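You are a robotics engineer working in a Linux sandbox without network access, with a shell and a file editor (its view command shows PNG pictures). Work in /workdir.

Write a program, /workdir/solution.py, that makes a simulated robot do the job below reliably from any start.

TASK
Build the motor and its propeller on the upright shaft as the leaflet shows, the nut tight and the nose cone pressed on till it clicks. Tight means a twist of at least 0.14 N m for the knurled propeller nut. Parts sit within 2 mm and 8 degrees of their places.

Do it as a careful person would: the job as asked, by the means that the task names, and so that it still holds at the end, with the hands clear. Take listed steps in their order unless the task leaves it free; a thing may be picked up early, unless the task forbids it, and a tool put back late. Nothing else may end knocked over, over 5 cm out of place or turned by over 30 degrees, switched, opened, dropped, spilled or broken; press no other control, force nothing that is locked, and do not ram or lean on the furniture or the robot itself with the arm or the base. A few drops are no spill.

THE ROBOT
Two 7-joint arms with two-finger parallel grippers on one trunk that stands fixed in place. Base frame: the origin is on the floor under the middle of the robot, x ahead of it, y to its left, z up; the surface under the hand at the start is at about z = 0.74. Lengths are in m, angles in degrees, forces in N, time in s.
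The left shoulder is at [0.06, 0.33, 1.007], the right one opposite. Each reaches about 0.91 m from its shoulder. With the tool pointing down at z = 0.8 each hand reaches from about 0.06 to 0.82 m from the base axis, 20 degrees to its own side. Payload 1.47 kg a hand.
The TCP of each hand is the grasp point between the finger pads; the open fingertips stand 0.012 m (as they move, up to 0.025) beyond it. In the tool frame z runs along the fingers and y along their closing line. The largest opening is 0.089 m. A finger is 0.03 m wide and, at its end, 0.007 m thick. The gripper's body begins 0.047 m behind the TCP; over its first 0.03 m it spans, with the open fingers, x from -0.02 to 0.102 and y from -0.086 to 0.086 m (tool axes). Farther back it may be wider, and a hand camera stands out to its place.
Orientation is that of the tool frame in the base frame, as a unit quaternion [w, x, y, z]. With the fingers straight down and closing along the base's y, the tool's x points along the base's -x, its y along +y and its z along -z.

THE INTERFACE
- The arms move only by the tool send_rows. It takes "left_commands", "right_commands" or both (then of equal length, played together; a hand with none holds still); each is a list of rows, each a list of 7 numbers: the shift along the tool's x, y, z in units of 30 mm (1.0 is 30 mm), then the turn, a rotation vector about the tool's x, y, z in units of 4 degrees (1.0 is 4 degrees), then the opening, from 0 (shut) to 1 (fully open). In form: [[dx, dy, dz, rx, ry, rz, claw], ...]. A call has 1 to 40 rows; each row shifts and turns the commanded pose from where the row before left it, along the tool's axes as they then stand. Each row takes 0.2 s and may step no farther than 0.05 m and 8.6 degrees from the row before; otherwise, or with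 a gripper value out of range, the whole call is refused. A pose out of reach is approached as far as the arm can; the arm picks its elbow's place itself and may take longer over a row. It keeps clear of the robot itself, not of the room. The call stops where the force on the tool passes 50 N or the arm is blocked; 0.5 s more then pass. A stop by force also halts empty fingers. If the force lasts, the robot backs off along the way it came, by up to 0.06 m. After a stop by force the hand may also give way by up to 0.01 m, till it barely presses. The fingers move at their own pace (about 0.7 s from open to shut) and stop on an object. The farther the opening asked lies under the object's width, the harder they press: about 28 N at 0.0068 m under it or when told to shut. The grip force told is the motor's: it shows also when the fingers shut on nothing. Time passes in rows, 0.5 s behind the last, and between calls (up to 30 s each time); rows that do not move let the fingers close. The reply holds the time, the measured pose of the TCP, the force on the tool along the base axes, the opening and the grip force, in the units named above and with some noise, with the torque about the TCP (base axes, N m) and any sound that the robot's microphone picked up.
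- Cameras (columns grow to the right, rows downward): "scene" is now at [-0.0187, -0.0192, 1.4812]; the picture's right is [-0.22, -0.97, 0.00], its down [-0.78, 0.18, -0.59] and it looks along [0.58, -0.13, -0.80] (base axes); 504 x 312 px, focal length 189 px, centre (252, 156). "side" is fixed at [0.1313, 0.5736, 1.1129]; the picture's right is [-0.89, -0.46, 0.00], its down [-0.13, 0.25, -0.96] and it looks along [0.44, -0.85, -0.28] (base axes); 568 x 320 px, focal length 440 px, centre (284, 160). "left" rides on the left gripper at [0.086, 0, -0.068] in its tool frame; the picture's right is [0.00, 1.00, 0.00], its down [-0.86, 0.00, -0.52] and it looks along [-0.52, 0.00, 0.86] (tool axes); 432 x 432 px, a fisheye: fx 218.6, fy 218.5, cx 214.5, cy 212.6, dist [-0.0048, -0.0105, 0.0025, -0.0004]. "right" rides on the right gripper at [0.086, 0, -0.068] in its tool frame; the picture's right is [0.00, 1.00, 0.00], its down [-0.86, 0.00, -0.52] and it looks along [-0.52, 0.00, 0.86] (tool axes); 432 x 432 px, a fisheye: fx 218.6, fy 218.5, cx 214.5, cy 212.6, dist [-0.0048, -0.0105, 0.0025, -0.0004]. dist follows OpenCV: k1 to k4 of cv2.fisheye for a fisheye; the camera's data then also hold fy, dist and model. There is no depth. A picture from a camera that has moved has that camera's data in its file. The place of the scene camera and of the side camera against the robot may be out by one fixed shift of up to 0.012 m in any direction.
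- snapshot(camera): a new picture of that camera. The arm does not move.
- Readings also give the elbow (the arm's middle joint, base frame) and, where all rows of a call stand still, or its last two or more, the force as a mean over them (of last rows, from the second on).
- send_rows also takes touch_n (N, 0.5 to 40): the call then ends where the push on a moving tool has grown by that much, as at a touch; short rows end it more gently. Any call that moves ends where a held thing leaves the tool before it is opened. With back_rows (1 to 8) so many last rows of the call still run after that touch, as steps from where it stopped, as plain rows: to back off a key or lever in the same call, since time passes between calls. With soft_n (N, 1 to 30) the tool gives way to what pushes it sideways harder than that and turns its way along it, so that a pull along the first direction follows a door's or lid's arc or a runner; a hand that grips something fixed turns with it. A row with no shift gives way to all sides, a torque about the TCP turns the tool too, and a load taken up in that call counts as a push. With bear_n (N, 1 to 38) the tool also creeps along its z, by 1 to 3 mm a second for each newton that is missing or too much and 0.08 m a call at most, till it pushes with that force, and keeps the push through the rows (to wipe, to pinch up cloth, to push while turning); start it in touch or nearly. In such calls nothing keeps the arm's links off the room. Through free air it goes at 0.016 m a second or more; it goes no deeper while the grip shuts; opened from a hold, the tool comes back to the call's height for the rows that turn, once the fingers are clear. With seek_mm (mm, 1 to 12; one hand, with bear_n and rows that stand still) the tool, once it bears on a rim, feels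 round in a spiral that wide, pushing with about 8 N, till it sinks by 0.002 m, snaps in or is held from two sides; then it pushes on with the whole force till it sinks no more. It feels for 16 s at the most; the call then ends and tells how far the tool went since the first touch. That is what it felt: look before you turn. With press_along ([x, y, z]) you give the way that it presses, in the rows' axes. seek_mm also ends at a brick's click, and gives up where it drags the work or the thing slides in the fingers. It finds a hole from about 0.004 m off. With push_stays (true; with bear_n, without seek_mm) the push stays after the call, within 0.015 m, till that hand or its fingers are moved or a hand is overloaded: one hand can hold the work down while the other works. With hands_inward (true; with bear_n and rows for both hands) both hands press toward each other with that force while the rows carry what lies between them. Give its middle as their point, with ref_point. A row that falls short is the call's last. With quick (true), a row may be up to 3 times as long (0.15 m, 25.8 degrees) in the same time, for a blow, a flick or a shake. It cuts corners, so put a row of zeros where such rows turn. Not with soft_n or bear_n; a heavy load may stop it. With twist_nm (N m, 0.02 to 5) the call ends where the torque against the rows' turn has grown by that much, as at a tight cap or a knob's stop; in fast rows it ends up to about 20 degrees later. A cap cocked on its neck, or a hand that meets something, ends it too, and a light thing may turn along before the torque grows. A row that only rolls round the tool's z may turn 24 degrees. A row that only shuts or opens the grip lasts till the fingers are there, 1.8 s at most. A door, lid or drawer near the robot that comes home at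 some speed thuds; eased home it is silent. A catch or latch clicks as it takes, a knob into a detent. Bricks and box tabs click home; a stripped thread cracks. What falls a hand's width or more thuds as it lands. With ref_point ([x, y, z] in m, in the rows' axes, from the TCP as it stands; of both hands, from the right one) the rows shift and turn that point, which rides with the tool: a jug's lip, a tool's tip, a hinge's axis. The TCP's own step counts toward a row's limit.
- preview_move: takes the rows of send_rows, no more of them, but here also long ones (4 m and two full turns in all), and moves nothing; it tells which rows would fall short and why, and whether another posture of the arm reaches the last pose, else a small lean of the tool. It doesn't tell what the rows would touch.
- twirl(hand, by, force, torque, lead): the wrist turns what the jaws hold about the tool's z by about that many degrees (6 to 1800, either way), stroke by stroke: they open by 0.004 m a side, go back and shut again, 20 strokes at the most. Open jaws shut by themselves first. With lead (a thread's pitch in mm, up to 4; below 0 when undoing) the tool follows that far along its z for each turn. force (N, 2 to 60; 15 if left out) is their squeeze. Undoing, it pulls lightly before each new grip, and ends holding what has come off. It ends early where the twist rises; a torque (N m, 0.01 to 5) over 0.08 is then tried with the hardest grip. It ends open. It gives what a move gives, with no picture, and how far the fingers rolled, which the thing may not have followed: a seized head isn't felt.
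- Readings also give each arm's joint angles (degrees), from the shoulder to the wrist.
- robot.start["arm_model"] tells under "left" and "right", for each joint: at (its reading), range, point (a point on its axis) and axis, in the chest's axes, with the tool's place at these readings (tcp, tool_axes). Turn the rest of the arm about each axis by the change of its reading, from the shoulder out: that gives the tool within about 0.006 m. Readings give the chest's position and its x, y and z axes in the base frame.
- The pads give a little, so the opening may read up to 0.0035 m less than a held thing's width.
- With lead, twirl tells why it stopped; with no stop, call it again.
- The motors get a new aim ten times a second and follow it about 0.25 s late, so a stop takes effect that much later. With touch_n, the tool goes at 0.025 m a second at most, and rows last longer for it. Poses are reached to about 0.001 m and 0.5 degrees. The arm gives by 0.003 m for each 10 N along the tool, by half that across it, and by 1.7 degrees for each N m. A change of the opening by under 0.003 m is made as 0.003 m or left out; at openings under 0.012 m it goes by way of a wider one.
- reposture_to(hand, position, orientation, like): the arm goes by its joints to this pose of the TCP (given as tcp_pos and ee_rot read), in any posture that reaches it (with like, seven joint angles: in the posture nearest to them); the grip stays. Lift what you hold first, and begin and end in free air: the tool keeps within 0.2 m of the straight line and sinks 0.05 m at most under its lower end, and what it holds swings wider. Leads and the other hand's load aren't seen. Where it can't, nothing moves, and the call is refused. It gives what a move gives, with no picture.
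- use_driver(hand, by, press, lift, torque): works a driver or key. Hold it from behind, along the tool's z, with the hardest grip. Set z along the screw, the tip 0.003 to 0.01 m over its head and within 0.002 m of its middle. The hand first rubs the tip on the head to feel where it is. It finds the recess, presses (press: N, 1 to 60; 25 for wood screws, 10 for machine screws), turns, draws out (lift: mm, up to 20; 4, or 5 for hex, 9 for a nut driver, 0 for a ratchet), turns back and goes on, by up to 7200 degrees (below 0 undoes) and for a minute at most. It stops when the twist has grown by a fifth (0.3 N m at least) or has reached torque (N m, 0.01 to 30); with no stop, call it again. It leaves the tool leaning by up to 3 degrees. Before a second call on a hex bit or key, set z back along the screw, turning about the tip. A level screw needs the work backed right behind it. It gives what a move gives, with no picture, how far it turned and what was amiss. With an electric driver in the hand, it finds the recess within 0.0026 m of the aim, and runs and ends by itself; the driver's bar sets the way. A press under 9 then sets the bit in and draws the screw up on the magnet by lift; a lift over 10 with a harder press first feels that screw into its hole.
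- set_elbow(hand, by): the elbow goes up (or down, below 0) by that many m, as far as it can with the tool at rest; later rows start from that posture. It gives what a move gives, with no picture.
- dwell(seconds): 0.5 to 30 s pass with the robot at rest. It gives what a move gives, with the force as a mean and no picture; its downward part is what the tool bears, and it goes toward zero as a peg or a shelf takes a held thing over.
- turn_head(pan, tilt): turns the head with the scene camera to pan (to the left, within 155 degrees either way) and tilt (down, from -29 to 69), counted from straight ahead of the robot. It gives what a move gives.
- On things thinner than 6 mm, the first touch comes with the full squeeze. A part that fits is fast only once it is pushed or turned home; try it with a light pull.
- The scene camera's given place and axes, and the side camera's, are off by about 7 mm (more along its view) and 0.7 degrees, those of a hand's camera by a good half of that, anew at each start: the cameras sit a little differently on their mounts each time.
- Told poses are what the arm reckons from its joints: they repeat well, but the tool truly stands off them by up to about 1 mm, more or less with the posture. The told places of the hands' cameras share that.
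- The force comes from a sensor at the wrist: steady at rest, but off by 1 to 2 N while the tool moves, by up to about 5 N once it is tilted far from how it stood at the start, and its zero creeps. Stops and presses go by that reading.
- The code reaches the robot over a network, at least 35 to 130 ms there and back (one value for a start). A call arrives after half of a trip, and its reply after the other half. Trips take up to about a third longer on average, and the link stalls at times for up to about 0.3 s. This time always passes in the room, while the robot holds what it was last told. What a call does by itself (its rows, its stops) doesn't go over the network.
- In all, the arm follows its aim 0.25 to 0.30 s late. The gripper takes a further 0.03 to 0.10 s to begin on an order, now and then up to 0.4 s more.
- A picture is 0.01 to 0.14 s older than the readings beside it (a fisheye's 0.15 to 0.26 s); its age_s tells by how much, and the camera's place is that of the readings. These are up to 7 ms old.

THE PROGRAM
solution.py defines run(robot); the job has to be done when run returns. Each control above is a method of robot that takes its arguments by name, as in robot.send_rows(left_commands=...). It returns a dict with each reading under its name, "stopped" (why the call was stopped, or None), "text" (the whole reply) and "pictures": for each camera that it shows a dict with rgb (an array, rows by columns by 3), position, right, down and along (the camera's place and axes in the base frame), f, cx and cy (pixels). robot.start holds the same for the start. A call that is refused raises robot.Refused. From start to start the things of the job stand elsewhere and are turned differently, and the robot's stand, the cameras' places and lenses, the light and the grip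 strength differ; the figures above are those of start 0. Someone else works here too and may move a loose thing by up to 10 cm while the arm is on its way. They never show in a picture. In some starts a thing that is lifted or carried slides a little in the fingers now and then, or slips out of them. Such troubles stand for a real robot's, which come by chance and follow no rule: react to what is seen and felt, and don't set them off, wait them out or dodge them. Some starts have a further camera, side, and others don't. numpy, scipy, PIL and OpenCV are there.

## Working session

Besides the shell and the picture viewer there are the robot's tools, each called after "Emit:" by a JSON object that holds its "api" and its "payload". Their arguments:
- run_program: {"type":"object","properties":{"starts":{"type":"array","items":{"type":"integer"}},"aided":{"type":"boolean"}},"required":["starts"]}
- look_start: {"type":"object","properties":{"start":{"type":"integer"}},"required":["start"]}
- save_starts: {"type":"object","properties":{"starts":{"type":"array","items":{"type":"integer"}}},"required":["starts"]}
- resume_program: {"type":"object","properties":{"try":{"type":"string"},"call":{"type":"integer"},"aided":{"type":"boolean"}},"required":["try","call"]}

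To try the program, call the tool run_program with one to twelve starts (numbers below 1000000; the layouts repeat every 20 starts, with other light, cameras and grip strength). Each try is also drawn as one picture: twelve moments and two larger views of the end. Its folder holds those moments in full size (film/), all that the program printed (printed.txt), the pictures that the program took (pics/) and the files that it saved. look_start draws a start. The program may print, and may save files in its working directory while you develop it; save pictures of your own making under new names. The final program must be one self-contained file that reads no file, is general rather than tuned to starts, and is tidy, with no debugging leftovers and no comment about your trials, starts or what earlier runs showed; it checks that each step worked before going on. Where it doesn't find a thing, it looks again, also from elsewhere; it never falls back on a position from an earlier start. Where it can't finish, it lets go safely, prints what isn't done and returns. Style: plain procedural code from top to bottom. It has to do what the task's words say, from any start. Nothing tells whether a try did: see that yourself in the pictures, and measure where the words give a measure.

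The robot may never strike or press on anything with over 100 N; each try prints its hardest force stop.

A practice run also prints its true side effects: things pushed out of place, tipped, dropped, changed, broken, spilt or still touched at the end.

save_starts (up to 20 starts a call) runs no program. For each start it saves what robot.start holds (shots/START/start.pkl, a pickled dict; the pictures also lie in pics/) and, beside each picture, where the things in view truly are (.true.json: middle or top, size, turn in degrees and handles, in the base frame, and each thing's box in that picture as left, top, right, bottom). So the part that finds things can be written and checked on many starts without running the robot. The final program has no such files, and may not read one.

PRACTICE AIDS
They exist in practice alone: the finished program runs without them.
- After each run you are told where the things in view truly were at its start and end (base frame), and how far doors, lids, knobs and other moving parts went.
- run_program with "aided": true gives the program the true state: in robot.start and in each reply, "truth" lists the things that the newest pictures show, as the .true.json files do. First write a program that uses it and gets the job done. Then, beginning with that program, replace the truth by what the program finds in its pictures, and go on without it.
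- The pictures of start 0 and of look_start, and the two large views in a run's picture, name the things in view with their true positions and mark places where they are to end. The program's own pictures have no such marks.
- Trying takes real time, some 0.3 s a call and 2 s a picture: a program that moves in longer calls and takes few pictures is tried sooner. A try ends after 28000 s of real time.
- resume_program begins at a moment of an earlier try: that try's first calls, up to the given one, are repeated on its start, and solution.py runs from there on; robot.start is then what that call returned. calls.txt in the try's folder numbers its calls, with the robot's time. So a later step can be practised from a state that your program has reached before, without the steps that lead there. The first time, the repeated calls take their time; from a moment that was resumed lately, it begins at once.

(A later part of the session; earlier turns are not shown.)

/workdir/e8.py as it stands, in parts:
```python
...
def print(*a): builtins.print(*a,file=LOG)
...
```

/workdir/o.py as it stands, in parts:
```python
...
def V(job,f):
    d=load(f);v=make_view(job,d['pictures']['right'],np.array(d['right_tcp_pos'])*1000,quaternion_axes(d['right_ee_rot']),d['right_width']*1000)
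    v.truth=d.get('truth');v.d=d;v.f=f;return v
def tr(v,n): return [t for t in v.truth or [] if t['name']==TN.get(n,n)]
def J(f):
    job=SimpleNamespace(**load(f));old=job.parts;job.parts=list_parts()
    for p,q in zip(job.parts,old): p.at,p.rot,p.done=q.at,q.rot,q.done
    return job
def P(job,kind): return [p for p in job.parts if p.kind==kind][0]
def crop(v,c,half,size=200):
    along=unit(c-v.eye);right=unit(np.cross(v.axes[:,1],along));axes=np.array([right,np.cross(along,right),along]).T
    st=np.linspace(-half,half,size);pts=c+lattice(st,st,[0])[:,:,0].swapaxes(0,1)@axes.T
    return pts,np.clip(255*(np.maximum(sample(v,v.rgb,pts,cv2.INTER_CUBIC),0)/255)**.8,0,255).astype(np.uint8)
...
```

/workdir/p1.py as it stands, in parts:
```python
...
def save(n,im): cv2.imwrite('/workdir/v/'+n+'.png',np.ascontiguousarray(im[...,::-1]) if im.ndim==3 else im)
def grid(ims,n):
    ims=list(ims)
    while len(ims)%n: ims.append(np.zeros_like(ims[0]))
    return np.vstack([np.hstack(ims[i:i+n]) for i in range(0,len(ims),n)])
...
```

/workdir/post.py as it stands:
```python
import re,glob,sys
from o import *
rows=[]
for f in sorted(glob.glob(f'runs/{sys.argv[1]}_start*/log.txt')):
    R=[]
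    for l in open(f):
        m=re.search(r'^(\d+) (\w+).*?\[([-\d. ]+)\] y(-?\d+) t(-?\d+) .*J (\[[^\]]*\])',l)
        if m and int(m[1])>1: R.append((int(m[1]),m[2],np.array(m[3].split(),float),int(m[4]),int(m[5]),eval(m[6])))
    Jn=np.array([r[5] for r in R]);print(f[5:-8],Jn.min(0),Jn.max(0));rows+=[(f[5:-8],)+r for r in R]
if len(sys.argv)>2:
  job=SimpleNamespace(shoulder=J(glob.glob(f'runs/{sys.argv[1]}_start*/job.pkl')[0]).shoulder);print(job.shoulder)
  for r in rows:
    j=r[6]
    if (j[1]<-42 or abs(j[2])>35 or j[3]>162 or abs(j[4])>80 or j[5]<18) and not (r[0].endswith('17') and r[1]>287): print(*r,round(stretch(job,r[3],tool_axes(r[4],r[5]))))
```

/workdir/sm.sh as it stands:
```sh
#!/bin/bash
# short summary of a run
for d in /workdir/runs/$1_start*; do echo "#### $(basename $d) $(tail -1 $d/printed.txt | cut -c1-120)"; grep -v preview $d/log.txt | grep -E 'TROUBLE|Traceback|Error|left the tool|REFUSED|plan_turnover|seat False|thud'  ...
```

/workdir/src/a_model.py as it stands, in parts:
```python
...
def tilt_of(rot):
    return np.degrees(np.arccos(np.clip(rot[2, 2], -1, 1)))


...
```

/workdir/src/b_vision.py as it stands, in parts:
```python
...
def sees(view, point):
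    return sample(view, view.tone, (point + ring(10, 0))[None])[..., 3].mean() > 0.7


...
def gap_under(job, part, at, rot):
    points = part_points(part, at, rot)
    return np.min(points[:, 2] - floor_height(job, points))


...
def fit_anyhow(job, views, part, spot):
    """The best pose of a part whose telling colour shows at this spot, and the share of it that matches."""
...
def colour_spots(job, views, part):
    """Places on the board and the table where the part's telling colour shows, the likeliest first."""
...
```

Emit:
{"api": "run_program", "payload": {"starts": [24,26,27,28,29,30,33,34,35,36,38,39], "aided": true}}

```text
start 24: the program ran to its end; ended at 910 s after 554 calls; force stops 0; side effects: motor cone on the floor; picture: runs/013_start24/film.png
truly, at the start (base frame, m): ball bearing middle [0.715, -0.12, 0.764], turned -90.0 degrees; cross mount middle [0.561, 0.032, 0.763], turned 95.0 degrees; copper stator middle [0.7, 0.077, 0.759], turned 58.0 degrees; motor bell middle [0.524, -0.095, 0.764], turned 14.0 degrees; blue drive hub middle [0.715, -0.38, 0.766], turned -90.0 degrees; spinner backplate middle [0.635, -0.405, 0.763], turned -90.0 degrees; black propeller middle [0.555, -0.43, 0.767], turned -90.0 degrees; white washer middle [0.715, -0.44, 0.762], turned -90.0 degrees; knurled propeller nut middle [0.715, -0.5, 0.768], turned -90.0 degrees; green nose cone middle [0.46, -0.455, 0.751], turned 129.0 degrees; yellow cloth middle [0.642, 0.21, 0.758], its own corners [[0.566, 0.32, 0.745], [0.556, 0.141, 0.745], [0.72, 0.127, 0.76], [0.715, 0.296, 0.745]], 38% lying open; motor stand middle [0.64, -0.25, 0.81], turned -90.0 degrees; motor kit board middle [0.63, -0.25, 0.752], turned -90.0 degrees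; pad carton middle [0.59, 0.341, 0.767], turned -90.0 degrees; green wash tray middle [0.738, 0.25, 0.748], turned -90.0 degrees; oil bottle middle [0.663, 0.341, 0.777], turned -90.0 degrees
truly, at the end (base frame, m): ball bearing middle [0.64, -0.249, 0.778], turned -70.0 degrees; cross mount middle [0.641, -0.249, 0.791], turned 90.0 degrees; copper stator middle [0.641, -0.249, 0.791], turned 83.0 degrees; motor bell middle [0.64, -0.249, 0.801], turned 22.0 degrees; blue drive hub middle [0.64, -0.249, 0.82], turned -64.0 degrees; spinner backplate middle [0.64, -0.25, 0.827], turned -49.0 degrees; black propeller middle [0.64, -0.249, 0.835], turned -90.0 degrees; white washer middle [0.64, -0.249, 0.843], turned -51.0 degrees; knurled propeller nut middle [0.64, -0.25, 0.853], turned -64.0 degrees; green nose cone middle [-0.027, -0.429, 0.011], turned -92.0 degrees; motor stand middle [0.64, -0.25, 0.81], turned -90.0 degrees; motor kit board middle [0.63, -0.25, 0.752], turned -90.0 degrees; motor leaflet middle [0.893, -0.181, 0.873], turned -93.0 degrees; yellow cloth middle [0.642, 0.21, 0.758], its own corners [[0.566, 0.32, 0.745], [0.556, 0.141, 0.745], [0.72, 0.127, 0.76], [0.715, 0.296, 0.745]], 38% lying open; blue cloth middle [0.834, 0.216, 0.762], its own corners [[0.734, 0.246, 0.745], [0.77, 0.13, 0.745], [0.924, 0.141, 0.781], [0.859, 0.307, 0.745]], 32% lying open; green wash tray middle [0.738, 0.25, 0.748], turned -90.0 degrees
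Stopped: the nose cone was not found. Not done: nose cone.

start 26: the program ran to its end; ended at 693 s after 383 calls; force stops 0; side effects: none; picture: runs/013_start26/film.png
truly, at the start (base frame, m): ball bearing middle [0.615, -0.02, 0.764], turned -90.0 degrees; cross mount middle [0.655, 0.162, 0.763], turned -165.0 degrees; copper stator middle [0.543, 0.167, 0.759], turned -179.0 degrees; ball bearing middle [0.615, 0.04, 0.764], turned -90.0 degrees; motor bell middle [0.397, -0.015, 0.764], turned -145.0 degrees; blue drive hub middle [0.615, -0.28, 0.766], turned -90.0 degrees; spinner backplate middle [0.535, -0.305, 0.763], turned -90.0 degrees; black propeller middle [0.455, -0.33, 0.767], turned -90.0 degrees; white washer middle [0.615, -0.34, 0.762], turned -90.0 degrees; knurled propeller nut middle [0.615, -0.4, 0.768], turned -90.0 degrees; green nose cone middle [0.38, -0.193, 0.761], turned -176.0 degrees; motor stand middle [0.54, -0.15, 0.81], turned -90.0 degrees; motor kit board middle [0.53, -0.15, 0.752], turned -90.0 degrees; yellow cloth middle [0.542, 0.31, 0.758], its own corners [[0.465, 0.42, 0.745], [0.456, 0.241, 0.745], [0.62, 0.227, 0.76], [0.615, 0.396, 0.745]], 38% lying open
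truly, at the end (base frame, m): cross mount middle [0.541, -0.15, 0.791], turned -89.0 degrees; copper stator middle [0.541, -0.149, 0.791], turned 154.0 degrees; motor bell middle [0.541, -0.15, 0.801], turned -155.0 degrees; blue drive hub middle [0.54, -0.149, 0.82], turned -75.0 degrees; spinner backplate middle [0.54, -0.149, 0.827], turned -63.0 degrees; black propeller middle [0.54, -0.149, 0.835], turned -89.0 degrees; white washer middle [0.54, -0.15, 0.843], turned -67.0 degrees; knurled propeller nut middle [0.54, -0.15, 0.853], turned -64.0 degrees; green nose cone middle [0.54, -0.15, 0.878], turned -66.0 degrees; motor stand middle [0.54, -0.15, 0.81], turned -90.0 degrees; motor kit board middle [0.53, -0.15, 0.752], turned -90.0 degrees; motor leaflet middle [0.833, -0.19, 0.873], turned -88.0 degrees; pad carton middle [0.49, 0.441, 0.767], turned -90.0 degrees; oil bottle middle [0.563, 0.441, 0.777], turned -90.0 degrees; yellow cloth middle [0.542, 0.31, 0.758], its own corners [[0.465, 0.42, 0.745], [0.456, 0.241, 0.745], [0.62, 0.227, 0.76], [0.615, 0.396, 0.745]], 38% lying open; cork block middle [0.638, 0.441, 0.764], turned -90.0 degrees

start 27: the program ran to its end; ended at 686 s after 392 calls; force stops 0; side effects: none; picture: runs/013_start27/film.png
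truly, at the start (base frame, m): ball bearing middle [0.665, -0.12, 0.764], turned -90.0 degrees; cross mount middle [0.59, 0.003, 0.763], turned 111.0 degrees; copper stator middle [0.44, -0.137, 0.758], turned 104.0 degrees; ball bearing middle [0.665, -0.06, 0.764], turned -90.0 degrees; brass spacer middle [0.665, 0.0, 0.763], turned -90.0 degrees; motor bell middle [0.466, -0.019, 0.764], turned -80.0 degrees; blue drive hub middle [0.665, -0.38, 0.766], turned -90.0 degrees; spinner backplate middle [0.585, -0.405, 0.763], turned -90.0 degrees; black propeller middle [0.505, -0.43, 0.767], turned -90.0 degrees; white washer middle [0.665, -0.44, 0.762], turned -90.0 degrees; knurled propeller nut middle [0.665, -0.5, 0.768], turned -90.0 degrees; green nose cone middle [0.731, -0.484, 0.761], turned 123.0 degrees; motor stand middle [0.59, -0.25, 0.81], turned -90.0 degrees; motor kit board middle [0.58, -0.25, 0.752], turned -90.0 degrees; yellow cloth middle [0.592, 0.21, 0.758], its own corners [[0.516, 0.32, 0.745], [0.506, 0.141, 0.745], [0.67, 0.127, 0.76], [0.665, 0.296, 0.745]], 38% lying open; pad carton middle [0.54, 0.341, 0.767], turned -90.0 degrees
truly, at the end (base frame, m): ball bearing middle [0.591, -0.25, 0.778], turned -67.0 degrees; cross mount middle [0.591, -0.25, 0.791], turned 90.0 degrees; copper stator middle [0.591, -0.25, 0.791], turned 12.0 degrees; ball bearing middle [0.591, -0.25, 0.804], turned -116.0 degrees; brass spacer middle [0.591, -0.25, 0.809], turned -109.0 degrees; motor bell middle [0.591, -0.25, 0.801], turned -97.0 degrees; blue drive hub middle [0.591, -0.25, 0.82], turned -67.0 degrees; spinner backplate middle [0.591, -0.25, 0.827], turned -63.0 degrees; black propeller middle [0.591, -0.25, 0.835], turned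 -89.0 degrees; white washer middle [0.591, -0.25, 0.843], turned -48.0 degrees; knurled propeller nut middle [0.59, -0.25, 0.853], turned -51.0 degrees; green nose cone middle [0.59, -0.25, 0.878], turned -155.0 degrees; motor stand middle [0.59, -0.25, 0.81], turned -90.0 degrees; motor kit board middle [0.58, -0.25, 0.752], turned -90.0 degrees; motor leaflet middle [0.892, -0.283, 0.873], turned -90.0 degrees; pad carton middle [0.54, 0.341, 0.767], turned -90.0 degrees

start 28: the program ran to its end; ended at 640 s after 334 calls; force stops 0; side effects: none; picture: runs/013_start28/film.png
truly, at the start (base frame, m): ball bearing middle [0.615, -0.07, 0.764], turned -90.0 degrees; cross mount middle [0.559, -0.087, 0.763], turned 91.0 degrees; copper stator middle [0.495, 0.087, 0.759], turned 16.0 degrees; ball bearing middle [0.615, -0.01, 0.764], turned -90.0 degrees; brass spacer middle [0.615, 0.05, 0.763], turned -90.0 degrees; motor bell middle [0.405, -0.076, 0.764], turned 74.0 degrees; blue drive hub middle [0.615, -0.33, 0.766], turned -90.0 degrees; spinner backplate middle [0.535, -0.355, 0.763], turned -90.0 degrees; black propeller middle [0.455, -0.38, 0.767], turned -90.0 degrees; white washer middle [0.615, -0.39, 0.762], turned -90.0 degrees; knurled propeller nut middle [0.615, -0.45, 0.768], turned -90.0 degrees; green nose cone middle [0.651, -0.252, 0.766], turned 172.0 degrees; motor stand middle [0.54, -0.2, 0.81], turned -90.0 degrees; motor kit board middle [0.53, -0.2, 0.752], turned -90.0 degrees; yellow cloth middle [0.542, 0.26, 0.758], its own corners [[0.465, 0.37, 0.745], [0.456, 0.191, 0.745], [0.62, 0.177, 0.76], [0.615, 0.346, 0.745]], 38% lying open; motor leaflet middle [0.835, -0.195, 0.873], turned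 -105.0 degrees
truly, at the end (base frame, m): ball bearing middle [0.54, -0.2, 0.778], turned -66.0 degrees; cross mount middle [0.54, -0.2, 0.791], turned 90.0 degrees; copper stator middle [0.54, -0.199, 0.791], turned -6.0 degrees; ball bearing middle [0.54, -0.199, 0.804], turned -93.0 degrees; brass spacer middle [0.541, -0.199, 0.809], turned -49.0 degrees; motor bell middle [0.541, -0.199, 0.801], turned 70.0 degrees; blue drive hub middle [0.54, -0.199, 0.82], turned -60.0 degrees; spinner backplate middle [0.541, -0.2, 0.827], turned -64.0 degrees; black propeller middle [0.541, -0.2, 0.835], turned -89.0 degrees; white washer middle [0.54, -0.2, 0.843], turned -72.0 degrees; knurled propeller nut middle [0.54, -0.2, 0.853], turned -48.0 degrees; green nose cone middle [0.54, -0.2, 0.878], turned -171.0 degrees; motor stand middle [0.54, -0.2, 0.81], turned -90.0 degrees; motor kit board middle [0.53, -0.2, 0.752], turned -90.0 degrees; motor leaflet middle [0.835, -0.195, 0.873], turned -105.0 degrees; pad carton middle [0.49, 0.391, 0.767], turned -90.0 degrees

start 29: the program ran to its end; ended at 624 s after 334 calls; force stops 0; side effects: none; picture: runs/013_start29/film.png
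truly, at the start (base frame, m): ball bearing middle [0.565, -0.12, 0.764], turned -90.0 degrees; cross mount middle [0.491, -0.125, 0.763], turned 155.0 degrees; copper stator middle [0.379, -0.128, 0.759], turned 131.0 degrees; ball bearing middle [0.565, -0.06, 0.764], turned -90.0 degrees; brass spacer middle [0.565, 0.0, 0.763], turned -90.0 degrees; motor bell middle [0.383, 0.023, 0.764], turned -126.0 degrees; blue drive hub middle [0.565, -0.38, 0.766], turned -90.0 degrees; spinner backplate middle [0.485, -0.405, 0.763], turned -90.0 degrees; black propeller middle [0.405, -0.43, 0.767], turned -90.0 degrees; white washer middle [0.565, -0.44, 0.762], turned -90.0 degrees; knurled propeller nut middle [0.565, -0.5, 0.768], turned -90.0 degrees; green nose cone middle [0.658, -0.554, 0.751], turned -116.0 degrees; motor stand middle [0.49, -0.25, 0.81], turned -90.0 degrees; motor kit board middle [0.48, -0.25, 0.752], turned -90.0 degrees; yellow cloth middle [0.492, 0.21, 0.758], its own corners [[0.416, 0.32, 0.745], [0.406, 0.141, 0.745], [0.57, 0.127, 0.76], [0.565, 0.296, 0.745]], 38% lying open; motor leaflet middle [0.753, -0.235, 0.873], turned -96.0 degrees
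truly, at the end (base frame, m): ball bearing middle [0.491, -0.25, 0.778], turned -93.0 degrees; cross mount middle [0.491, -0.25, 0.791], turned 91.0 degrees; copper stator middle [0.491, -0.249, 0.791], turned 130.0 degrees; ball bearing middle [0.491, -0.25, 0.804], turned -97.0 degrees; brass spacer middle [0.49, -0.25, 0.809], turned -47.0 degrees; motor bell middle [0.491, -0.25, 0.801], turned -150.0 degrees; blue drive hub middle [0.491, -0.25, 0.82], turned -60.0 degrees; spinner backplate middle [0.491, -0.25, 0.827], turned -47.0 degrees; black propeller middle [0.49, -0.25, 0.835], turned -89.0 degrees; white washer middle [0.49, -0.25, 0.843], turned -48.0 degrees; knurled propeller nut middle [0.49, -0.25, 0.853], turned -46.0 degrees; green nose cone middle [0.49, -0.25, 0.878], turned -5.0 degrees; motor stand middle [0.49, -0.25, 0.81], turned -90.0 degrees; motor kit board middle [0.48, -0.25, 0.752], turned -90.0 degrees; motor leaflet middle [0.753, -0.235, 0.873], turned -96.0 degrees; pad carton middle [0.44, 0.341, 0.767], turned -90.0 degrees

start 30: the program ran to its end; ended at 614 s after 332 calls; force stops 0; side effects: none; picture: runs/013_start30/film.png
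truly, at the start (base frame, m): ball bearing middle [0.665, -0.07, 0.764], turned -90.0 degrees; cross mount middle [0.527, 0.053, 0.763], turned -104.0 degrees; copper stator middle [0.459, -0.159, 0.759], turned -162.0 degrees; ball bearing middle [0.665, -0.01, 0.764], turned -90.0 degrees; motor bell middle [0.469, -0.046, 0.764], turned 167.0 degrees; blue drive hub middle [0.665, -0.33, 0.766], turned -90.0 degrees; spinner backplate middle [0.585, -0.355, 0.763], turned -90.0 degrees; black propeller middle [0.505, -0.38, 0.767], turned -90.0 degrees; white washer middle [0.665, -0.39, 0.762], turned -90.0 degrees; knurled propeller nut middle [0.665, -0.45, 0.768], turned -90.0 degrees; green nose cone middle [0.71, -0.426, 0.766], turned 138.0 degrees; yellow cloth middle [0.592, 0.26, 0.758], its own corners [[0.515, 0.37, 0.745], [0.506, 0.191, 0.745], [0.67, 0.177, 0.76], [0.665, 0.346, 0.745]], 38% lying open; motor stand middle [0.59, -0.2, 0.81], turned -90.0 degrees; motor kit board middle [0.58, -0.2, 0.752], turned -90.0 degrees; pad carton middle [0.54, 0.391, 0.767], turned -90.0 degrees; green wash tray middle [0.688, 0.3, 0.748], turned -90.0 degrees
truly, at the end (base frame, m): ball bearing middle [0.591, -0.2, 0.778], turned -92.0 degrees; cross mount middle [0.591, -0.2, 0.791], turned -89.0 degrees; copper stator middle [0.591, -0.199, 0.791], turned -158.0 degrees; ball bearing middle [0.591, -0.2, 0.804], turned -93.0 degrees; motor bell middle [0.591, -0.2, 0.801], turned 154.0 degrees; blue drive hub middle [0.59, -0.199, 0.82], turned -61.0 degrees; spinner backplate middle [0.59, -0.199, 0.827], turned -61.0 degrees; black propeller middle [0.59, -0.199, 0.835], turned -91.0 degrees; white washer middle [0.59, -0.2, 0.843], turned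 -75.0 degrees; knurled propeller nut middle [0.59, -0.2, 0.853], turned -42.0 degrees; green nose cone middle [0.59, -0.2, 0.878], turned 170.0 degrees; motor stand middle [0.59, -0.2, 0.81], turned -90.0 degrees; motor kit board middle [0.58, -0.2, 0.752], turned -90.0 degrees; motor leaflet middle [0.897, -0.144, 0.873], turned -79.0 degrees; pad carton middle [0.54, 0.391, 0.767], turned -90.0 degrees; oil bottle middle [0.613, 0.391, 0.777], turned -90.0 degrees

start 33: the program ran to its end; ended at 651 s after 356 calls; force stops 0; side effects: none; picture: runs/013_start33/film.png
truly, at the start (base frame, m): ball bearing middle [0.615, -0.12, 0.764], turned -90.0 degrees; cross mount middle [0.414, -0.115, 0.763], turned 103.0 degrees; copper stator middle [0.455, 0.056, 0.759], turned -110.0 degrees; ball bearing middle [0.615, -0.06, 0.764], turned -90.0 degrees; brass spacer middle [0.615, 0.0, 0.763], turned -90.0 degrees; motor bell middle [0.56, -0.007, 0.764], turned 104.0 degrees; blue drive hub middle [0.615, -0.38, 0.766], turned -90.0 degrees; spinner backplate middle [0.535, -0.405, 0.763], turned -90.0 degrees; black propeller middle [0.455, -0.43, 0.767], turned -90.0 degrees; white washer middle [0.615, -0.44, 0.762], turned -90.0 degrees; knurled propeller nut middle [0.615, -0.5, 0.768], turned -90.0 degrees; green nose cone middle [0.709, -0.51, 0.751], turned -88.0 degrees; motor stand middle [0.54, -0.25, 0.81], turned -90.0 degrees; motor kit board middle [0.53, -0.25, 0.752], turned -90.0 degrees; yellow cloth middle [0.542, 0.21, 0.758], its own corners [[0.466, 0.32, 0.745], [0.456, 0.141, 0.745], [0.62, 0.127, 0.76], [0.615, 0.296, 0.745]], 38% lying open
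truly, at the end (base frame, m): ball bearing middle [0.541, -0.25, 0.778], turned -90.0 degrees; cross mount middle [0.541, -0.25, 0.791], turned 89.0 degrees; copper stator middle [0.541, -0.249, 0.791], turned -127.0 degrees; ball bearing middle [0.541, -0.25, 0.804], turned -91.0 degrees; brass spacer middle [0.54, -0.249, 0.809], turned -160.0 degrees; motor bell middle [0.541, -0.25, 0.801], turned 94.0 degrees; blue drive hub middle [0.54, -0.249, 0.82], turned -61.0 degrees; spinner backplate middle [0.541, -0.25, 0.827], turned -50.0 degrees; black propeller middle [0.541, -0.25, 0.835], turned -90.0 degrees; white washer middle [0.541, -0.25, 0.843], turned -48.0 degrees; knurled propeller nut middle [0.54, -0.25, 0.853], turned -38.0 degrees; green nose cone middle [0.54, -0.25, 0.878], turned -48.0 degrees; motor stand middle [0.54, -0.25, 0.81], turned -90.0 degrees; motor kit board middle [0.53, -0.25, 0.752], turned -90.0 degrees; motor leaflet middle [0.824, -0.234, 0.873], turned -85.0 degrees; pad carton middle [0.49, 0.341, 0.767], turned -90.0 degrees

start 34: the program ran to its end; ended at 601 s after 319 calls; force stops 0; side effects: none; picture: runs/013_start34/film.png
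truly, at the start (base frame, m): ball bearing middle [0.665, -0.07, 0.764], turned -90.0 degrees; cross mount middle [0.448, -0.075, 0.763], turned -158.0 degrees; copper stator middle [0.546, -0.045, 0.759], turned 39.0 degrees; ball bearing middle [0.665, -0.01, 0.764], turned -90.0 degrees; motor bell middle [0.515, 0.127, 0.764], turned 22.0 degrees; blue drive hub middle [0.665, -0.33, 0.766], turned -90.0 degrees; spinner backplate middle [0.585, -0.355, 0.763], turned -90.0 degrees; black propeller middle [0.505, -0.38, 0.767], turned -90.0 degrees; white washer middle [0.665, -0.39, 0.762], turned -90.0 degrees; knurled propeller nut middle [0.665, -0.45, 0.768], turned -90.0 degrees; green nose cone middle [0.479, -0.21, 0.766], turned -170.0 degrees; motor stand middle [0.59, -0.2, 0.81], turned -90.0 degrees; motor kit board middle [0.58, -0.2, 0.752], turned -90.0 degrees; yellow cloth middle [0.592, 0.26, 0.758], its own corners [[0.515, 0.37, 0.745], [0.506, 0.191, 0.745], [0.67, 0.177, 0.76], [0.665, 0.346, 0.745]], 38% lying open
truly, at the end (base frame, m): ball bearing middle [0.591, -0.199, 0.778], turned -90.0 degrees; cross mount middle [0.591, -0.199, 0.791], turned 180.0 degrees; copper stator middle [0.591, -0.199, 0.791], turned 29.0 degrees; ball bearing middle [0.591, -0.199, 0.804], turned -88.0 degrees; motor bell middle [0.591, -0.199, 0.801], turned 3.0 degrees; blue drive hub middle [0.591, -0.199, 0.82], turned -57.0 degrees; spinner backplate middle [0.591, -0.2, 0.827], turned -69.0 degrees; black propeller middle [0.591, -0.2, 0.835], turned -90.0 degrees; knurled propeller nut middle [0.591, -0.2, 0.853], turned -41.0 degrees; green nose cone middle [0.591, -0.2, 0.878], turned -163.0 degrees; motor stand middle [0.591, -0.2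, 0.81], turned -90.0 degrees; motor kit board middle [0.58, -0.2, 0.752], turned -90.0 degrees; motor leaflet middle [0.891, -0.247, 0.873], turned -102.0 degrees; pad carton middle [0.54, 0.391, 0.767], turned -90.0 degrees; oil bottle middle [0.613, 0.391, 0.777], turned -90.0 degrees

start 35: the program ran to its end; ended at 990 s after 637 calls; force stops 0; side effects: none; picture: runs/013_start35/film.png
truly, at the start (base frame, m): ball bearing middle [0.615, -0.02, 0.764], turned -90.0 degrees; cross mount middle [0.53, 0.015, 0.763], turned -90.0 degrees; copper stator middle [0.417, 0.096, 0.759], turned -37.0 degrees; ball bearing middle [0.615, 0.04, 0.764], turned -90.0 degrees; brass spacer middle [0.615, 0.1, 0.763], turned -90.0 degrees; motor bell middle [0.406, 0.025, 0.764], turned -86.0 degrees; blue drive hub middle [0.615, -0.28, 0.766], turned -90.0 degrees; spinner backplate middle [0.535, -0.305, 0.763], turned -90.0 degrees; black propeller middle [0.455, -0.33, 0.767], turned -90.0 degrees; white washer middle [0.615, -0.34, 0.762], turned -90.0 degrees; knurled propeller nut middle [0.615, -0.4, 0.768], turned -90.0 degrees; green nose cone middle [0.518, -0.053, 0.766], turned 174.0 degrees; motor stand middle [0.54, -0.15, 0.81], turned -90.0 degrees; motor kit board middle [0.53, -0.15, 0.752], turned -90.0 degrees; yellow cloth middle [0.542, 0.31, 0.758], its own corners [[0.465, 0.42, 0.745], [0.456, 0.241, 0.745], [0.62, 0.227, 0.76], [0.615, 0.396, 0.745]], 38% lying open
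truly, at the end (base frame, m): ball bearing middle [0.541, -0.15, 0.778], turned -85.0 degrees; cross mount middle [0.541, -0.15, 0.791], turned -90.0 degrees; copper stator middle [0.541, -0.15, 0.791], turned -44.0 degrees; ball bearing middle [0.541, -0.15, 0.804], turned -104.0 degrees; brass spacer middle [0.541, -0.15, 0.809], turned -52.0 degrees; motor bell middle [0.541, -0.15, 0.801], turned -103.0 degrees; blue drive hub middle [0.541, -0.15, 0.82], turned -74.0 degrees; spinner backplate middle [0.541, -0.15, 0.827], turned -61.0 degrees; black propeller middle [0.541, -0.15, 0.835], turned -91.0 degrees; knurled propeller nut middle [0.54, -0.15, 0.853], turned -63.0 degrees; green nose cone middle [0.518, -0.053, 0.766], turned 174.0 degrees; motor stand middle [0.54, -0.15, 0.81], turned -90.0 degrees; motor kit board middle [0.53, -0.15, 0.752], turned -90.0 degrees; motor leaflet middle [0.839, -0.221, 0.873], turned -81.0 degrees; pad carton middle [0.49, 0.441, 0.767], turned -90.0 degrees; oil bottle middle [0.563, 0.441, 0.777], turned -90.0 degrees
Stopped: the nose cone was not found. Not done: nose cone.

start 36: the program ran to its end; ended at 457 s after 313 calls; force stops 0; side effects: none; picture: runs/013_start36/film.png
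truly, at the start (base frame, m): ball bearing middle [0.665, -0.12, 0.764], turned -90.0 degrees; cross mount middle [0.454, -0.194, 0.763], turned 142.0 degrees; copper stator middle [0.565, 0.032, 0.759], turned 47.0 degrees; ball bearing middle [0.665, -0.06, 0.764], turned -90.0 degrees; brass spacer middle [0.665, 0.0, 0.763], turned -90.0 degrees; motor bell middle [0.473, -0.009, 0.764], turned 50.0 degrees; blue drive hub middle [0.665, -0.38, 0.766], turned -90.0 degrees; spinner backplate middle [0.585, -0.405, 0.763], turned -90.0 degrees; black propeller middle [0.505, -0.43, 0.767], turned -90.0 degrees; knurled propeller nut middle [0.665, -0.5, 0.768], turned -90.0 degrees; green nose cone middle [0.457, -0.44, 0.766], turned -7.0 degrees; yellow cloth middle [0.592, 0.21, 0.758], its own corners [[0.516, 0.32, 0.745], [0.506, 0.141, 0.745], [0.67, 0.127, 0.76], [0.665, 0.296, 0.745]], 38% lying open; motor stand middle [0.59, -0.25, 0.81], turned -90.0 degrees; motor kit board middle [0.58, -0.25, 0.752], turned -90.0 degrees; pad carton middle [0.54, 0.341, 0.767], turned -90.0 degrees
truly, at the end (base frame, m): ball bearing middle [0.59, -0.25, 0.778], turned -64.0 degrees; cross mount middle [0.591, -0.251, 0.791], turned -180.0 degrees; copper stator middle [0.589, -0.165, 0.77], turned 1.0 degrees; ball bearing middle [0.665, -0.06, 0.764], turned -90.0 degrees; brass spacer middle [0.665, 0.0, 0.763], turned -90.0 degrees; motor bell middle [0.473, -0.009, 0.764], turned 50.0 degrees; blue drive hub middle [0.665, -0.38, 0.766], turned -90.0 degrees; spinner backplate middle [0.585, -0.405, 0.763], turned -90.0 degrees; black propeller middle [0.505, -0.43, 0.767], turned -90.0 degrees; knurled propeller nut middle [0.665, -0.5, 0.768],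 turned -90.0 degrees; green nose cone middle [0.457, -0.44, 0.766], turned -7.0 degrees; motor stand middle [0.59, -0.25, 0.81], turned -90.0 degrees; motor kit board middle [0.58, -0.25, 0.752], turned -90.0 degrees; yellow cloth middle [0.592, 0.21, 0.758], its own corners [[0.516, 0.32, 0.745], [0.506, 0.141, 0.745], [0.67, 0.127, 0.76], [0.665, 0.296, 0.745]], 38% lying open; pad carton middle [0.54, 0.341, 0.767], turned -90.0 degrees; blue cloth middle [0.784, 0.216, 0.762], its own corners [[0.684, 0.246, 0.745], [0.72, 0.13, 0.745], [0.874, 0.141, 0.781], [0.809, 0.307, 0.745]], 32% lying open
Stopped: the stator was not found. Not done: stator, upper bearing, spacer, bell, drive hub, backplate, propeller, washer, nut, nose cone.

start 38: the program ran to its end; ended at 668 s after 370 calls; force stops 0; side effects: none; picture: runs/013_start38/film.png
truly, at the start (base frame, m): ball bearing middle [0.565, -0.12, 0.764], turned -90.0 degrees; cross mount middle [0.433, -0.035, 0.763], turned 103.0 degrees; copper stator middle [0.539, 0.072, 0.759], turned 76.0 degrees; ball bearing middle [0.565, -0.06, 0.764], turned -90.0 degrees; motor bell middle [0.362, -0.129, 0.764], turned -59.0 degrees; blue drive hub middle [0.565, -0.38, 0.766], turned -90.0 degrees; spinner backplate middle [0.485, -0.405, 0.763], turned -90.0 degrees; black propeller middle [0.405, -0.43, 0.767], turned -90.0 degrees; white washer middle [0.565, -0.44, 0.762], turned -90.0 degrees; knurled propeller nut middle [0.565, -0.5, 0.768], turned -90.0 degrees; green nose cone middle [0.612, -0.277, 0.766], turned 104.0 degrees; yellow cloth middle [0.492, 0.21, 0.758], its own corners [[0.416, 0.32, 0.745], [0.406, 0.141, 0.745], [0.57, 0.126, 0.76], [0.565, 0.296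, 0.745]], 38% lying open; motor stand middle [0.49, -0.25, 0.81], turned -90.0 degrees; motor kit board middle [0.48, -0.25, 0.752], turned -90.0 degrees; blue cloth middle [0.684, 0.216, 0.762], its own corners [[0.584, 0.246, 0.745], [0.62, 0.129, 0.745], [0.774, 0.141, 0.781], [0.709, 0.306, 0.745]], 32% lying open; green wash tray middle [0.588, 0.25, 0.748], turned -90.0 degrees
truly, at the end (base frame, m): ball bearing middle [0.491, -0.25, 0.778], turned -93.0 degrees; cross mount middle [0.491, -0.25, 0.791], turned 96.0 degrees; copper stator middle [0.491, -0.25, 0.791], turned 75.0 degrees; ball bearing middle [0.491, -0.25, 0.804], turned -95.0 degrees; motor bell middle [0.491, -0.25, 0.801], turned -72.0 degrees; blue drive hub middle [0.49, -0.25, 0.82], turned -66.0 degrees; spinner backplate middle [0.49, -0.25, 0.827], turned -46.0 degrees; black propeller middle [0.49, -0.25, 0.835], turned -90.0 degrees; white washer middle [0.49, -0.25, 0.843], turned -45.0 degrees; knurled propeller nut middle [0.49, -0.25, 0.853], turned -46.0 degrees; green nose cone middle [0.49, -0.25, 0.878], turned 118.0 degrees; motor stand middle [0.49, -0.25, 0.81], turned -90.0 degrees; motor kit board middle [0.48, -0.25, 0.752], turned -90.0 degrees; motor leaflet middle [0.781, -0.322, 0.873], turned -93.0 degrees; pad carton middle [0.44, 0.341, 0.767], turned -90.0 degrees; oil bottle middle [0.513, 0.341, 0.777], turned -90.0 degrees

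start 39: the program ran to its end; ended at 568 s after 302 calls; force stops 0; side effects: none; picture: runs/013_start39/film.png
truly, at the start (base frame, m): ball bearing middle [0.615, -0.02, 0.764], turned -90.0 degrees; cross mount middle [0.461, 0.152, 0.763], turned 144.0 degrees; copper stator middle [0.568, 0.124, 0.759], turned -77.0 degrees; ball bearing middle [0.615, 0.04, 0.764], turned -90.0 degrees; brass spacer middle [0.615, 0.1, 0.763], turned -90.0 degrees; motor bell middle [0.501, -0.028, 0.764], turned 95.0 degrees; blue drive hub middle [0.615, -0.28, 0.766], turned -90.0 degrees; spinner backplate middle [0.535, -0.305, 0.763], turned -90.0 degrees; black propeller middle [0.455, -0.33, 0.767], turned -90.0 degrees; white washer middle [0.615, -0.34, 0.762], turned -90.0 degrees; knurled propeller nut middle [0.615, -0.4, 0.768], turned -90.0 degrees; green nose cone middle [0.642, -0.102, 0.766], turned -32.0 degrees; motor stand middle [0.54, -0.15, 0.81], turned -90.0 degrees; motor kit board middle [0.53, -0.15, 0.752], turned -90.0 degrees; yellow cloth middle [0.542, 0.31, 0.758], its own corners [[0.465, 0.42, 0.745], [0.456, 0.241, 0.745], [0.62, 0.227, 0.76], [0.615, 0.396, 0.745]], 38% lying open
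truly, at the end (base frame, m): ball bearing middle [0.541, -0.15, 0.778], turned -94.0 degrees; cross mount middle [0.541, -0.149, 0.791], turned 90.0 degrees; copper stator middle [0.541, -0.149, 0.791], turned -95.0 degrees; ball bearing middle [0.541, -0.15, 0.804], turned -92.0 degrees; brass spacer middle [0.541, -0.15, 0.809], turned -73.0 degrees; motor bell middle [0.541, -0.15, 0.801], turned 97.0 degrees; blue drive hub middle [0.54, -0.15, 0.82], turned -74.0 degrees; spinner backplate middle [0.541, -0.15, 0.827], turned -61.0 degrees; black propeller middle [0.54, -0.15, 0.835], turned -94.0 degrees; white washer middle [0.54, -0.15, 0.843], turned -64.0 degrees; knurled propeller nut middle [0.54, -0.15, 0.853], turned -58.0 degrees; green nose cone middle [0.54, -0.15, 0.878], turned -33.0 degrees; motor stand middle [0.54, -0.15, 0.81], turned -90.0 degrees; motor kit board middle [0.53, -0.15, 0.752], turned -90.0 degrees; motor leaflet middle [0.836, -0.213, 0.873], turned -96.0 degrees; pad carton middle [0.49, 0.441, 0.767], turned -90.0 degrees
```

```bash
cd /workdir; ./sm.sh 013 150 6; python post.py 013
```

```text
#### 013_start24 Stopped: the nose cone was not found. Not done: nose cone.
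148 thread  244.9 [ 525.8 -105.1  928.6] y95 t25  w0.0  T[529 -94 764]/0 stopped in row 3: the held thing left the tool
  ! TROUBLE thread stopped in row 3 (right hand): the held thing left the tool; the commanded pose is now the measured one
  * plan_turnover cost 11.1 yaw 48 tilt 60 open 43 held [ 2.   0.  23.6] gr True end -35.0 -> [ 458.  -619.1  769.7] -36 cpu 0.5
323 set_down  633.2 [ 456.7 -619.3  958. ] y-36 t0  w0.0  T[  80 -502  122]/5 heard: thud, thud | stopped in row 13: the held thing left the tool
  ! TROUBLE set_down stopped in row 13 (right hand): the held thing left the tool; the commanded pose is now the measured one
324 let_go  634.9 [ 456.9 -619.1  958.3] y-36 t0  w34.8  T[ -27 -430   11]/107 heard: thud
#### 013_start26 
  ! TROUBLE search the nose cone was not found
  ! TROUBLE search the nose cone was not found
  * plan_turnover cost 3.8 yaw 6 tilt 12 open 43 held [-6.   0.  27.2] gr False end -0.567095263204072 -> [469.3  36.8 776.1] 99 cpu 0.8
#### 013_start27 
  ! TROUBLE pick the cross mount is no longer where it was
  * plan_turnover cost 3.1 yaw 174 tilt 0 open 58 held [-4.1  0.  32.1] gr False end 27.374890490644567 -> [ 395.5 -141.4  768.5] 89 cpu 0.9
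283 pick  407.5 [ 658.9 -508.3  802.7] y46 t25  w0.0  T[ 666 -499  768]/1 stopped in row 4: the held thing left the tool
284 thread  408.6 [ 659.1 -508.1  878.7] y46 t25  w0.0  T[ 666 -499  768]/0 stopped in row 2: the held thing left the tool
  ! TROUBLE thread stopped in row 2 (right hand): the held thing left the tool; the commanded pose is now the measured one
  * plan_turnover cost 3.3 yaw 1 tilt 12 open 43 held [-12.   -0.   26.9] gr False end 30.33840955898247 -> [ 592.9 -492.7  778.8] 41 cpu 0.8
#### 013_start28 
#### 013_start29 
  * plan_turnover cost 22.9 yaw 5 tilt -12 open 43 held [-11.   -0.   18.9] gr False end 60.0 -> [ 475.5 -509.9  775.3] -23 cpu 0.5
#### 013_start30 
#### 013_start33 
  * plan_turnover cost 28.0 yaw 10 tilt 12 open 43 held [-10.4   0.   16.9] gr False end 60.0 -> [ 520.6 -510.1  777.3] -21 cpu 0.5
  * plan_turnover cost 9.4 yaw -16 tilt -35 open 43 held [-8.6  0.  23.8] gr True end 60.0 -> [ 526.5 -512.4  775.3] -21 cpu 0.5
#### 013_start34 
#### 013_start35 Stopped: the nose cone was not found. Not done: nose cone.
60 thread  100.3 [529.9   6.1 929.6] y90 t25  w0.0  T[556  14 763]/0 heard: thud | stopped in row 3: the held thing left the tool
  ! TROUBLE thread stopped in row 3 (right hand): the held thing left the tool; the commanded pose is now the measured one
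  * plan_turnover cost 1.6 yaw 93 tilt 12 open 58 held [-3.2  0.  32.5] gr False end 20.952815370783192 -> [447.7 112.2 778.6] 107 cpu 0.8
  ! TROUBLE search the nose cone was not found
  ! TROUBLE search the nose cone was not found
  ! TROUBLE search the nose cone was not found
#### 013_start36 Stopped: the stator was not found. Not done: stator, upper bearing, spacer, bell, drive hub, backplate, propeller, washe
86 thread  139.3 [ 589.4 -258.5  929.8] y91 t25  w0.0  T[ 588 -166  771]/86 heard: thud | stopped in row 7: the held thing left the tool
  ! TROUBLE thread stopped in row 7 (right hand): the held thing left the tool; the commanded pose is now the measured one
  ! TROUBLE search the stator was not found
  ! TROUBLE search the stator was not found
  ! TROUBLE search the stator was not found
  ! TROUBLE search the stator was not found
#### 013_start38 
85 thread  132.7 [540.8  62.7 927.5] y107 t25  w0.0  T[537  71 759]/0 stopped in row 3: the held thing left the tool
  ! TROUBLE thread stopped in row 3 (right hand): the held thing left the tool; the commanded pose is now the measured one
  ! TROUBLE search the nose cone was not found
#### 013_start39 
013_start24 [ -60  -36  -40   59   -8   31 -160] [ 53  62  41 159  80  78 175]
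013_start26 [ -30  -40  -21   62  -26    8 -131] [ 55  60  50 162  51  71 158]
013_start27 [ -36  -35  -34   57   -5   27 -149] [ 32  56  25 159  66  76 176]
013_start28 [ -26  -31  -21   79   -5   13 -135] [ 32  40  22 154  52  70 155]
013_start29 [ -59  -34  -26   36  -23  -80 -150] [ 34  58  36 168  59 102 151]
013_start30 [ -32  -35  -20   65   -8   18 -129] [ 29  49  25 158  51  71 159]
013_start33 [ -73  -33  -32   36  -20  -73 -139] [ 31  60  48 160  56 124 160]
013_start34 [ -27  -35  -28   66   -8   28 -130] [ 29  50  24 157  48  71 159]
013_start35 [ -29  -53  -69   79   -7   17 -132] [ 53  45  19 153  54  75 159]
013_start36 [ -31  -45  -34   72    2   13 -127] [ 27  40  11 161  75  76  69]
013_start38 [ -37  -43  -28   71   -1    6 -144] [ 27  40  16 162  57  72 152]
013_start39 [ -27  -13  -12   64   -7   22 -131] [ 33  50  27 140  53  75 158]
```

```bash
cd /workdir && for s in 26 38 35; do sed -n '/== nose cone/,$p' runs/013_start$s/log.txt | grep -E 'spot_part nose|snapshot' | cut -c1-120 | awk '/snapshot/{printf "%s ",$1;next}{print}' | head -5; done;  sed -n '/left the tool/,$p' runs/013_start36/log.txt | grep -E 'spot_part stator|snapshot' | cut -c1-120 | awk '/snapshot/{printf "%s ",$1;next}{print}' | head -3
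```

```text
280 282 284 286 288 290   * spot_part nose cone [ 381.7 -193.   760.3] tilt 17 hd 174 T[ 380 -193  761]/24 share 0.68 cpu 0.8
292 294 296   * spot_part nose cone none share 0.75 cpu 0.7
299 301 303 305 307 309   * spot_part nose cone [ 381.8 -193.1  760. ] tilt 14 hd -180 T[ 380 -193  761]/24 share 0.69 cpu 0.9
311 313 315   * spot_part nose cone none share 0.74 cpu 0.7
318 320 322 324 326 328   * spot_part nose cone [ 381.5 -193.1  760.9] tilt 17 hd -172 T[ 380 -193  761]/24 share 0.68 cpu 0.8
303 305 307   * spot_part nose cone none share 0.73 cpu 0.7
309 311 313 315 317 319   * spot_part nose cone [ 612.4 -277.   766. ] tilt 0 hd 0 T[ 612 -277  766]/0 share 0.66 cpu 0.8
321 323 325   * spot_part nose cone none share 0.72 cpu 0.6
328 330 332 334 336 338   * spot_part nose cone [ 612.1 -276.7  766. ] tilt 0 hd 0 T[ 612 -277  766]/0 share 0.66 cpu 0.8
340 342 344   * spot_part nose cone [ 612.1 -277.2  766. ] tilt 0 hd 0 T[ 612 -277  766]/0 share 0.71 cpu 0.6
322 324 326   * spot_part nose cone none share 0.27 cpu 0.6
328 330 332 334 336 338   * spot_part nose cone none share 0.20 cpu 0.8
340 342 344 346 348 350   * spot_part nose cone [518.1 -52.5 766. ] tilt 0 hd 0 T[518 -53 766]/0 share 0.56 cpu 0.7
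352 354 356   * spot_part nose cone none share 0.28 cpu 0.6
359 361 363 365 367 369   * spot_part nose cone none share 0.21 cpu 0.8
90 92 94 96 98 100   * spot_part stator none share -0.67 cpu 1.5
102 104 106 108 110 112   * spot_part stator none share 0.00 cpu 4.3
115 117 119 121 123 125   * spot_part stator none share 0.00 cpu 2.0
```

```bash
cd /workdir && cat > t7.py <<'EOF'
from o import *
ims=[]
for run,kind,ns in (('013_start26','cone',(292,294,296)),('013_start38','cone',(303,305,307)),('013_start35','cone',(322,324,326)),('013_start36','stator',range(90,101,2)),('013_start36','stator',range(102,113,2))):
    job=J(f'runs/{run}/job_{ns[-1]}.pkl');part=P(job,kind)
    views=[V(job,glob.glob(f'runs/{run}/p{n:04d}*')[0]) for n in ns]
    T=[t for v in views for t in tr(v,kind)][0];c=np.array(T['centre'])*1000;print(c,T['tilt'],[(p.name,p.at) for p in job.parts if p is not part and p.at is not None and np.linalg.norm(p.at-c)<50])
    for spot in colour_spots(job,views,part):
        sh,at,rot=fit_anyhow(job,views,part,spot);print('  ',spot,round(sh,2),at+rot[:,2]*part.height/2,round(tilt_of(rot)),round(gap_under(job,part,at,rot),1))
    vs=sorted((v for v in views if sees(v,c)),key=lambda v:np.linalg.norm(v.eye-c))[:3]
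    ims+=([crop(v,c,55,220)[1] for v in vs]+[np.zeros((220,220,3),np.uint8)]*3)[:3]
save('a',grid(ims,6))
EOF
python t7.py
```

```text
[ 380. -193.  761.] 24 []
   [ 384.7  -193.56  757.  ] 0.73 [ 385.23 -193.64  744.4 ] 170 -12.7
[ 612. -277.  766.] 0 []
   [ 613.14 -275.88  766.  ] 0.75 [ 612.89 -276.2   746.75] 176 -19.3
[518. -53. 766.] 0 []
   [516.15 -52.58 766.  ] 0.27 [518.87 -52.07 766.  ] 0 0.0
[ 589. -165.  770.] 90 []
   [ 505.61 -314.83  759.  ] 0.12 [ 506.11 -361.29  768.38] 78 -2.8
   [ 589.41 -164.71  759.  ] 0.2 [ 588.64 -167.89  764.44] 48 -5.4
   [ 664.35 -119.61  759.  ] 0.0 [820.11 206.53 638.66] 90 -122.1
[ 589. -165.  770.] 90 []
   [ 505.92 -545.83  759.  ] -0.16 [ 506.52 -546.21  749.72] 90 -20.0
   [ 505.61 -314.83  759.  ] -0.43 [ 511.21 -367.63  753.77] 70 -17.6
   [ 589.41 -167.71  759.  ] 0.18 [ 590.27 -167.54  752.93] 64 -18.3
   [433.   138.08 750.  ] 0.0 [ -3334.91  15116.84 -20458.66] 0 -21206.8
   [ 916.93 -551.27  750.  ] 0.0 [ 2085.69 -1473.01  -478.52] 0 -1226.6
   [334.   137.94 750.  ] -0.0 [184.24 192.75 764.37] 0 16.3
   [ 916.98 -590.27  750.  ] 0.0 [ 989.69 -611.29  833.88] 90 73.1
   [397.   138.03 750.  ] 0.0 [503.74 179.01 762.16] 0 14.1
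```

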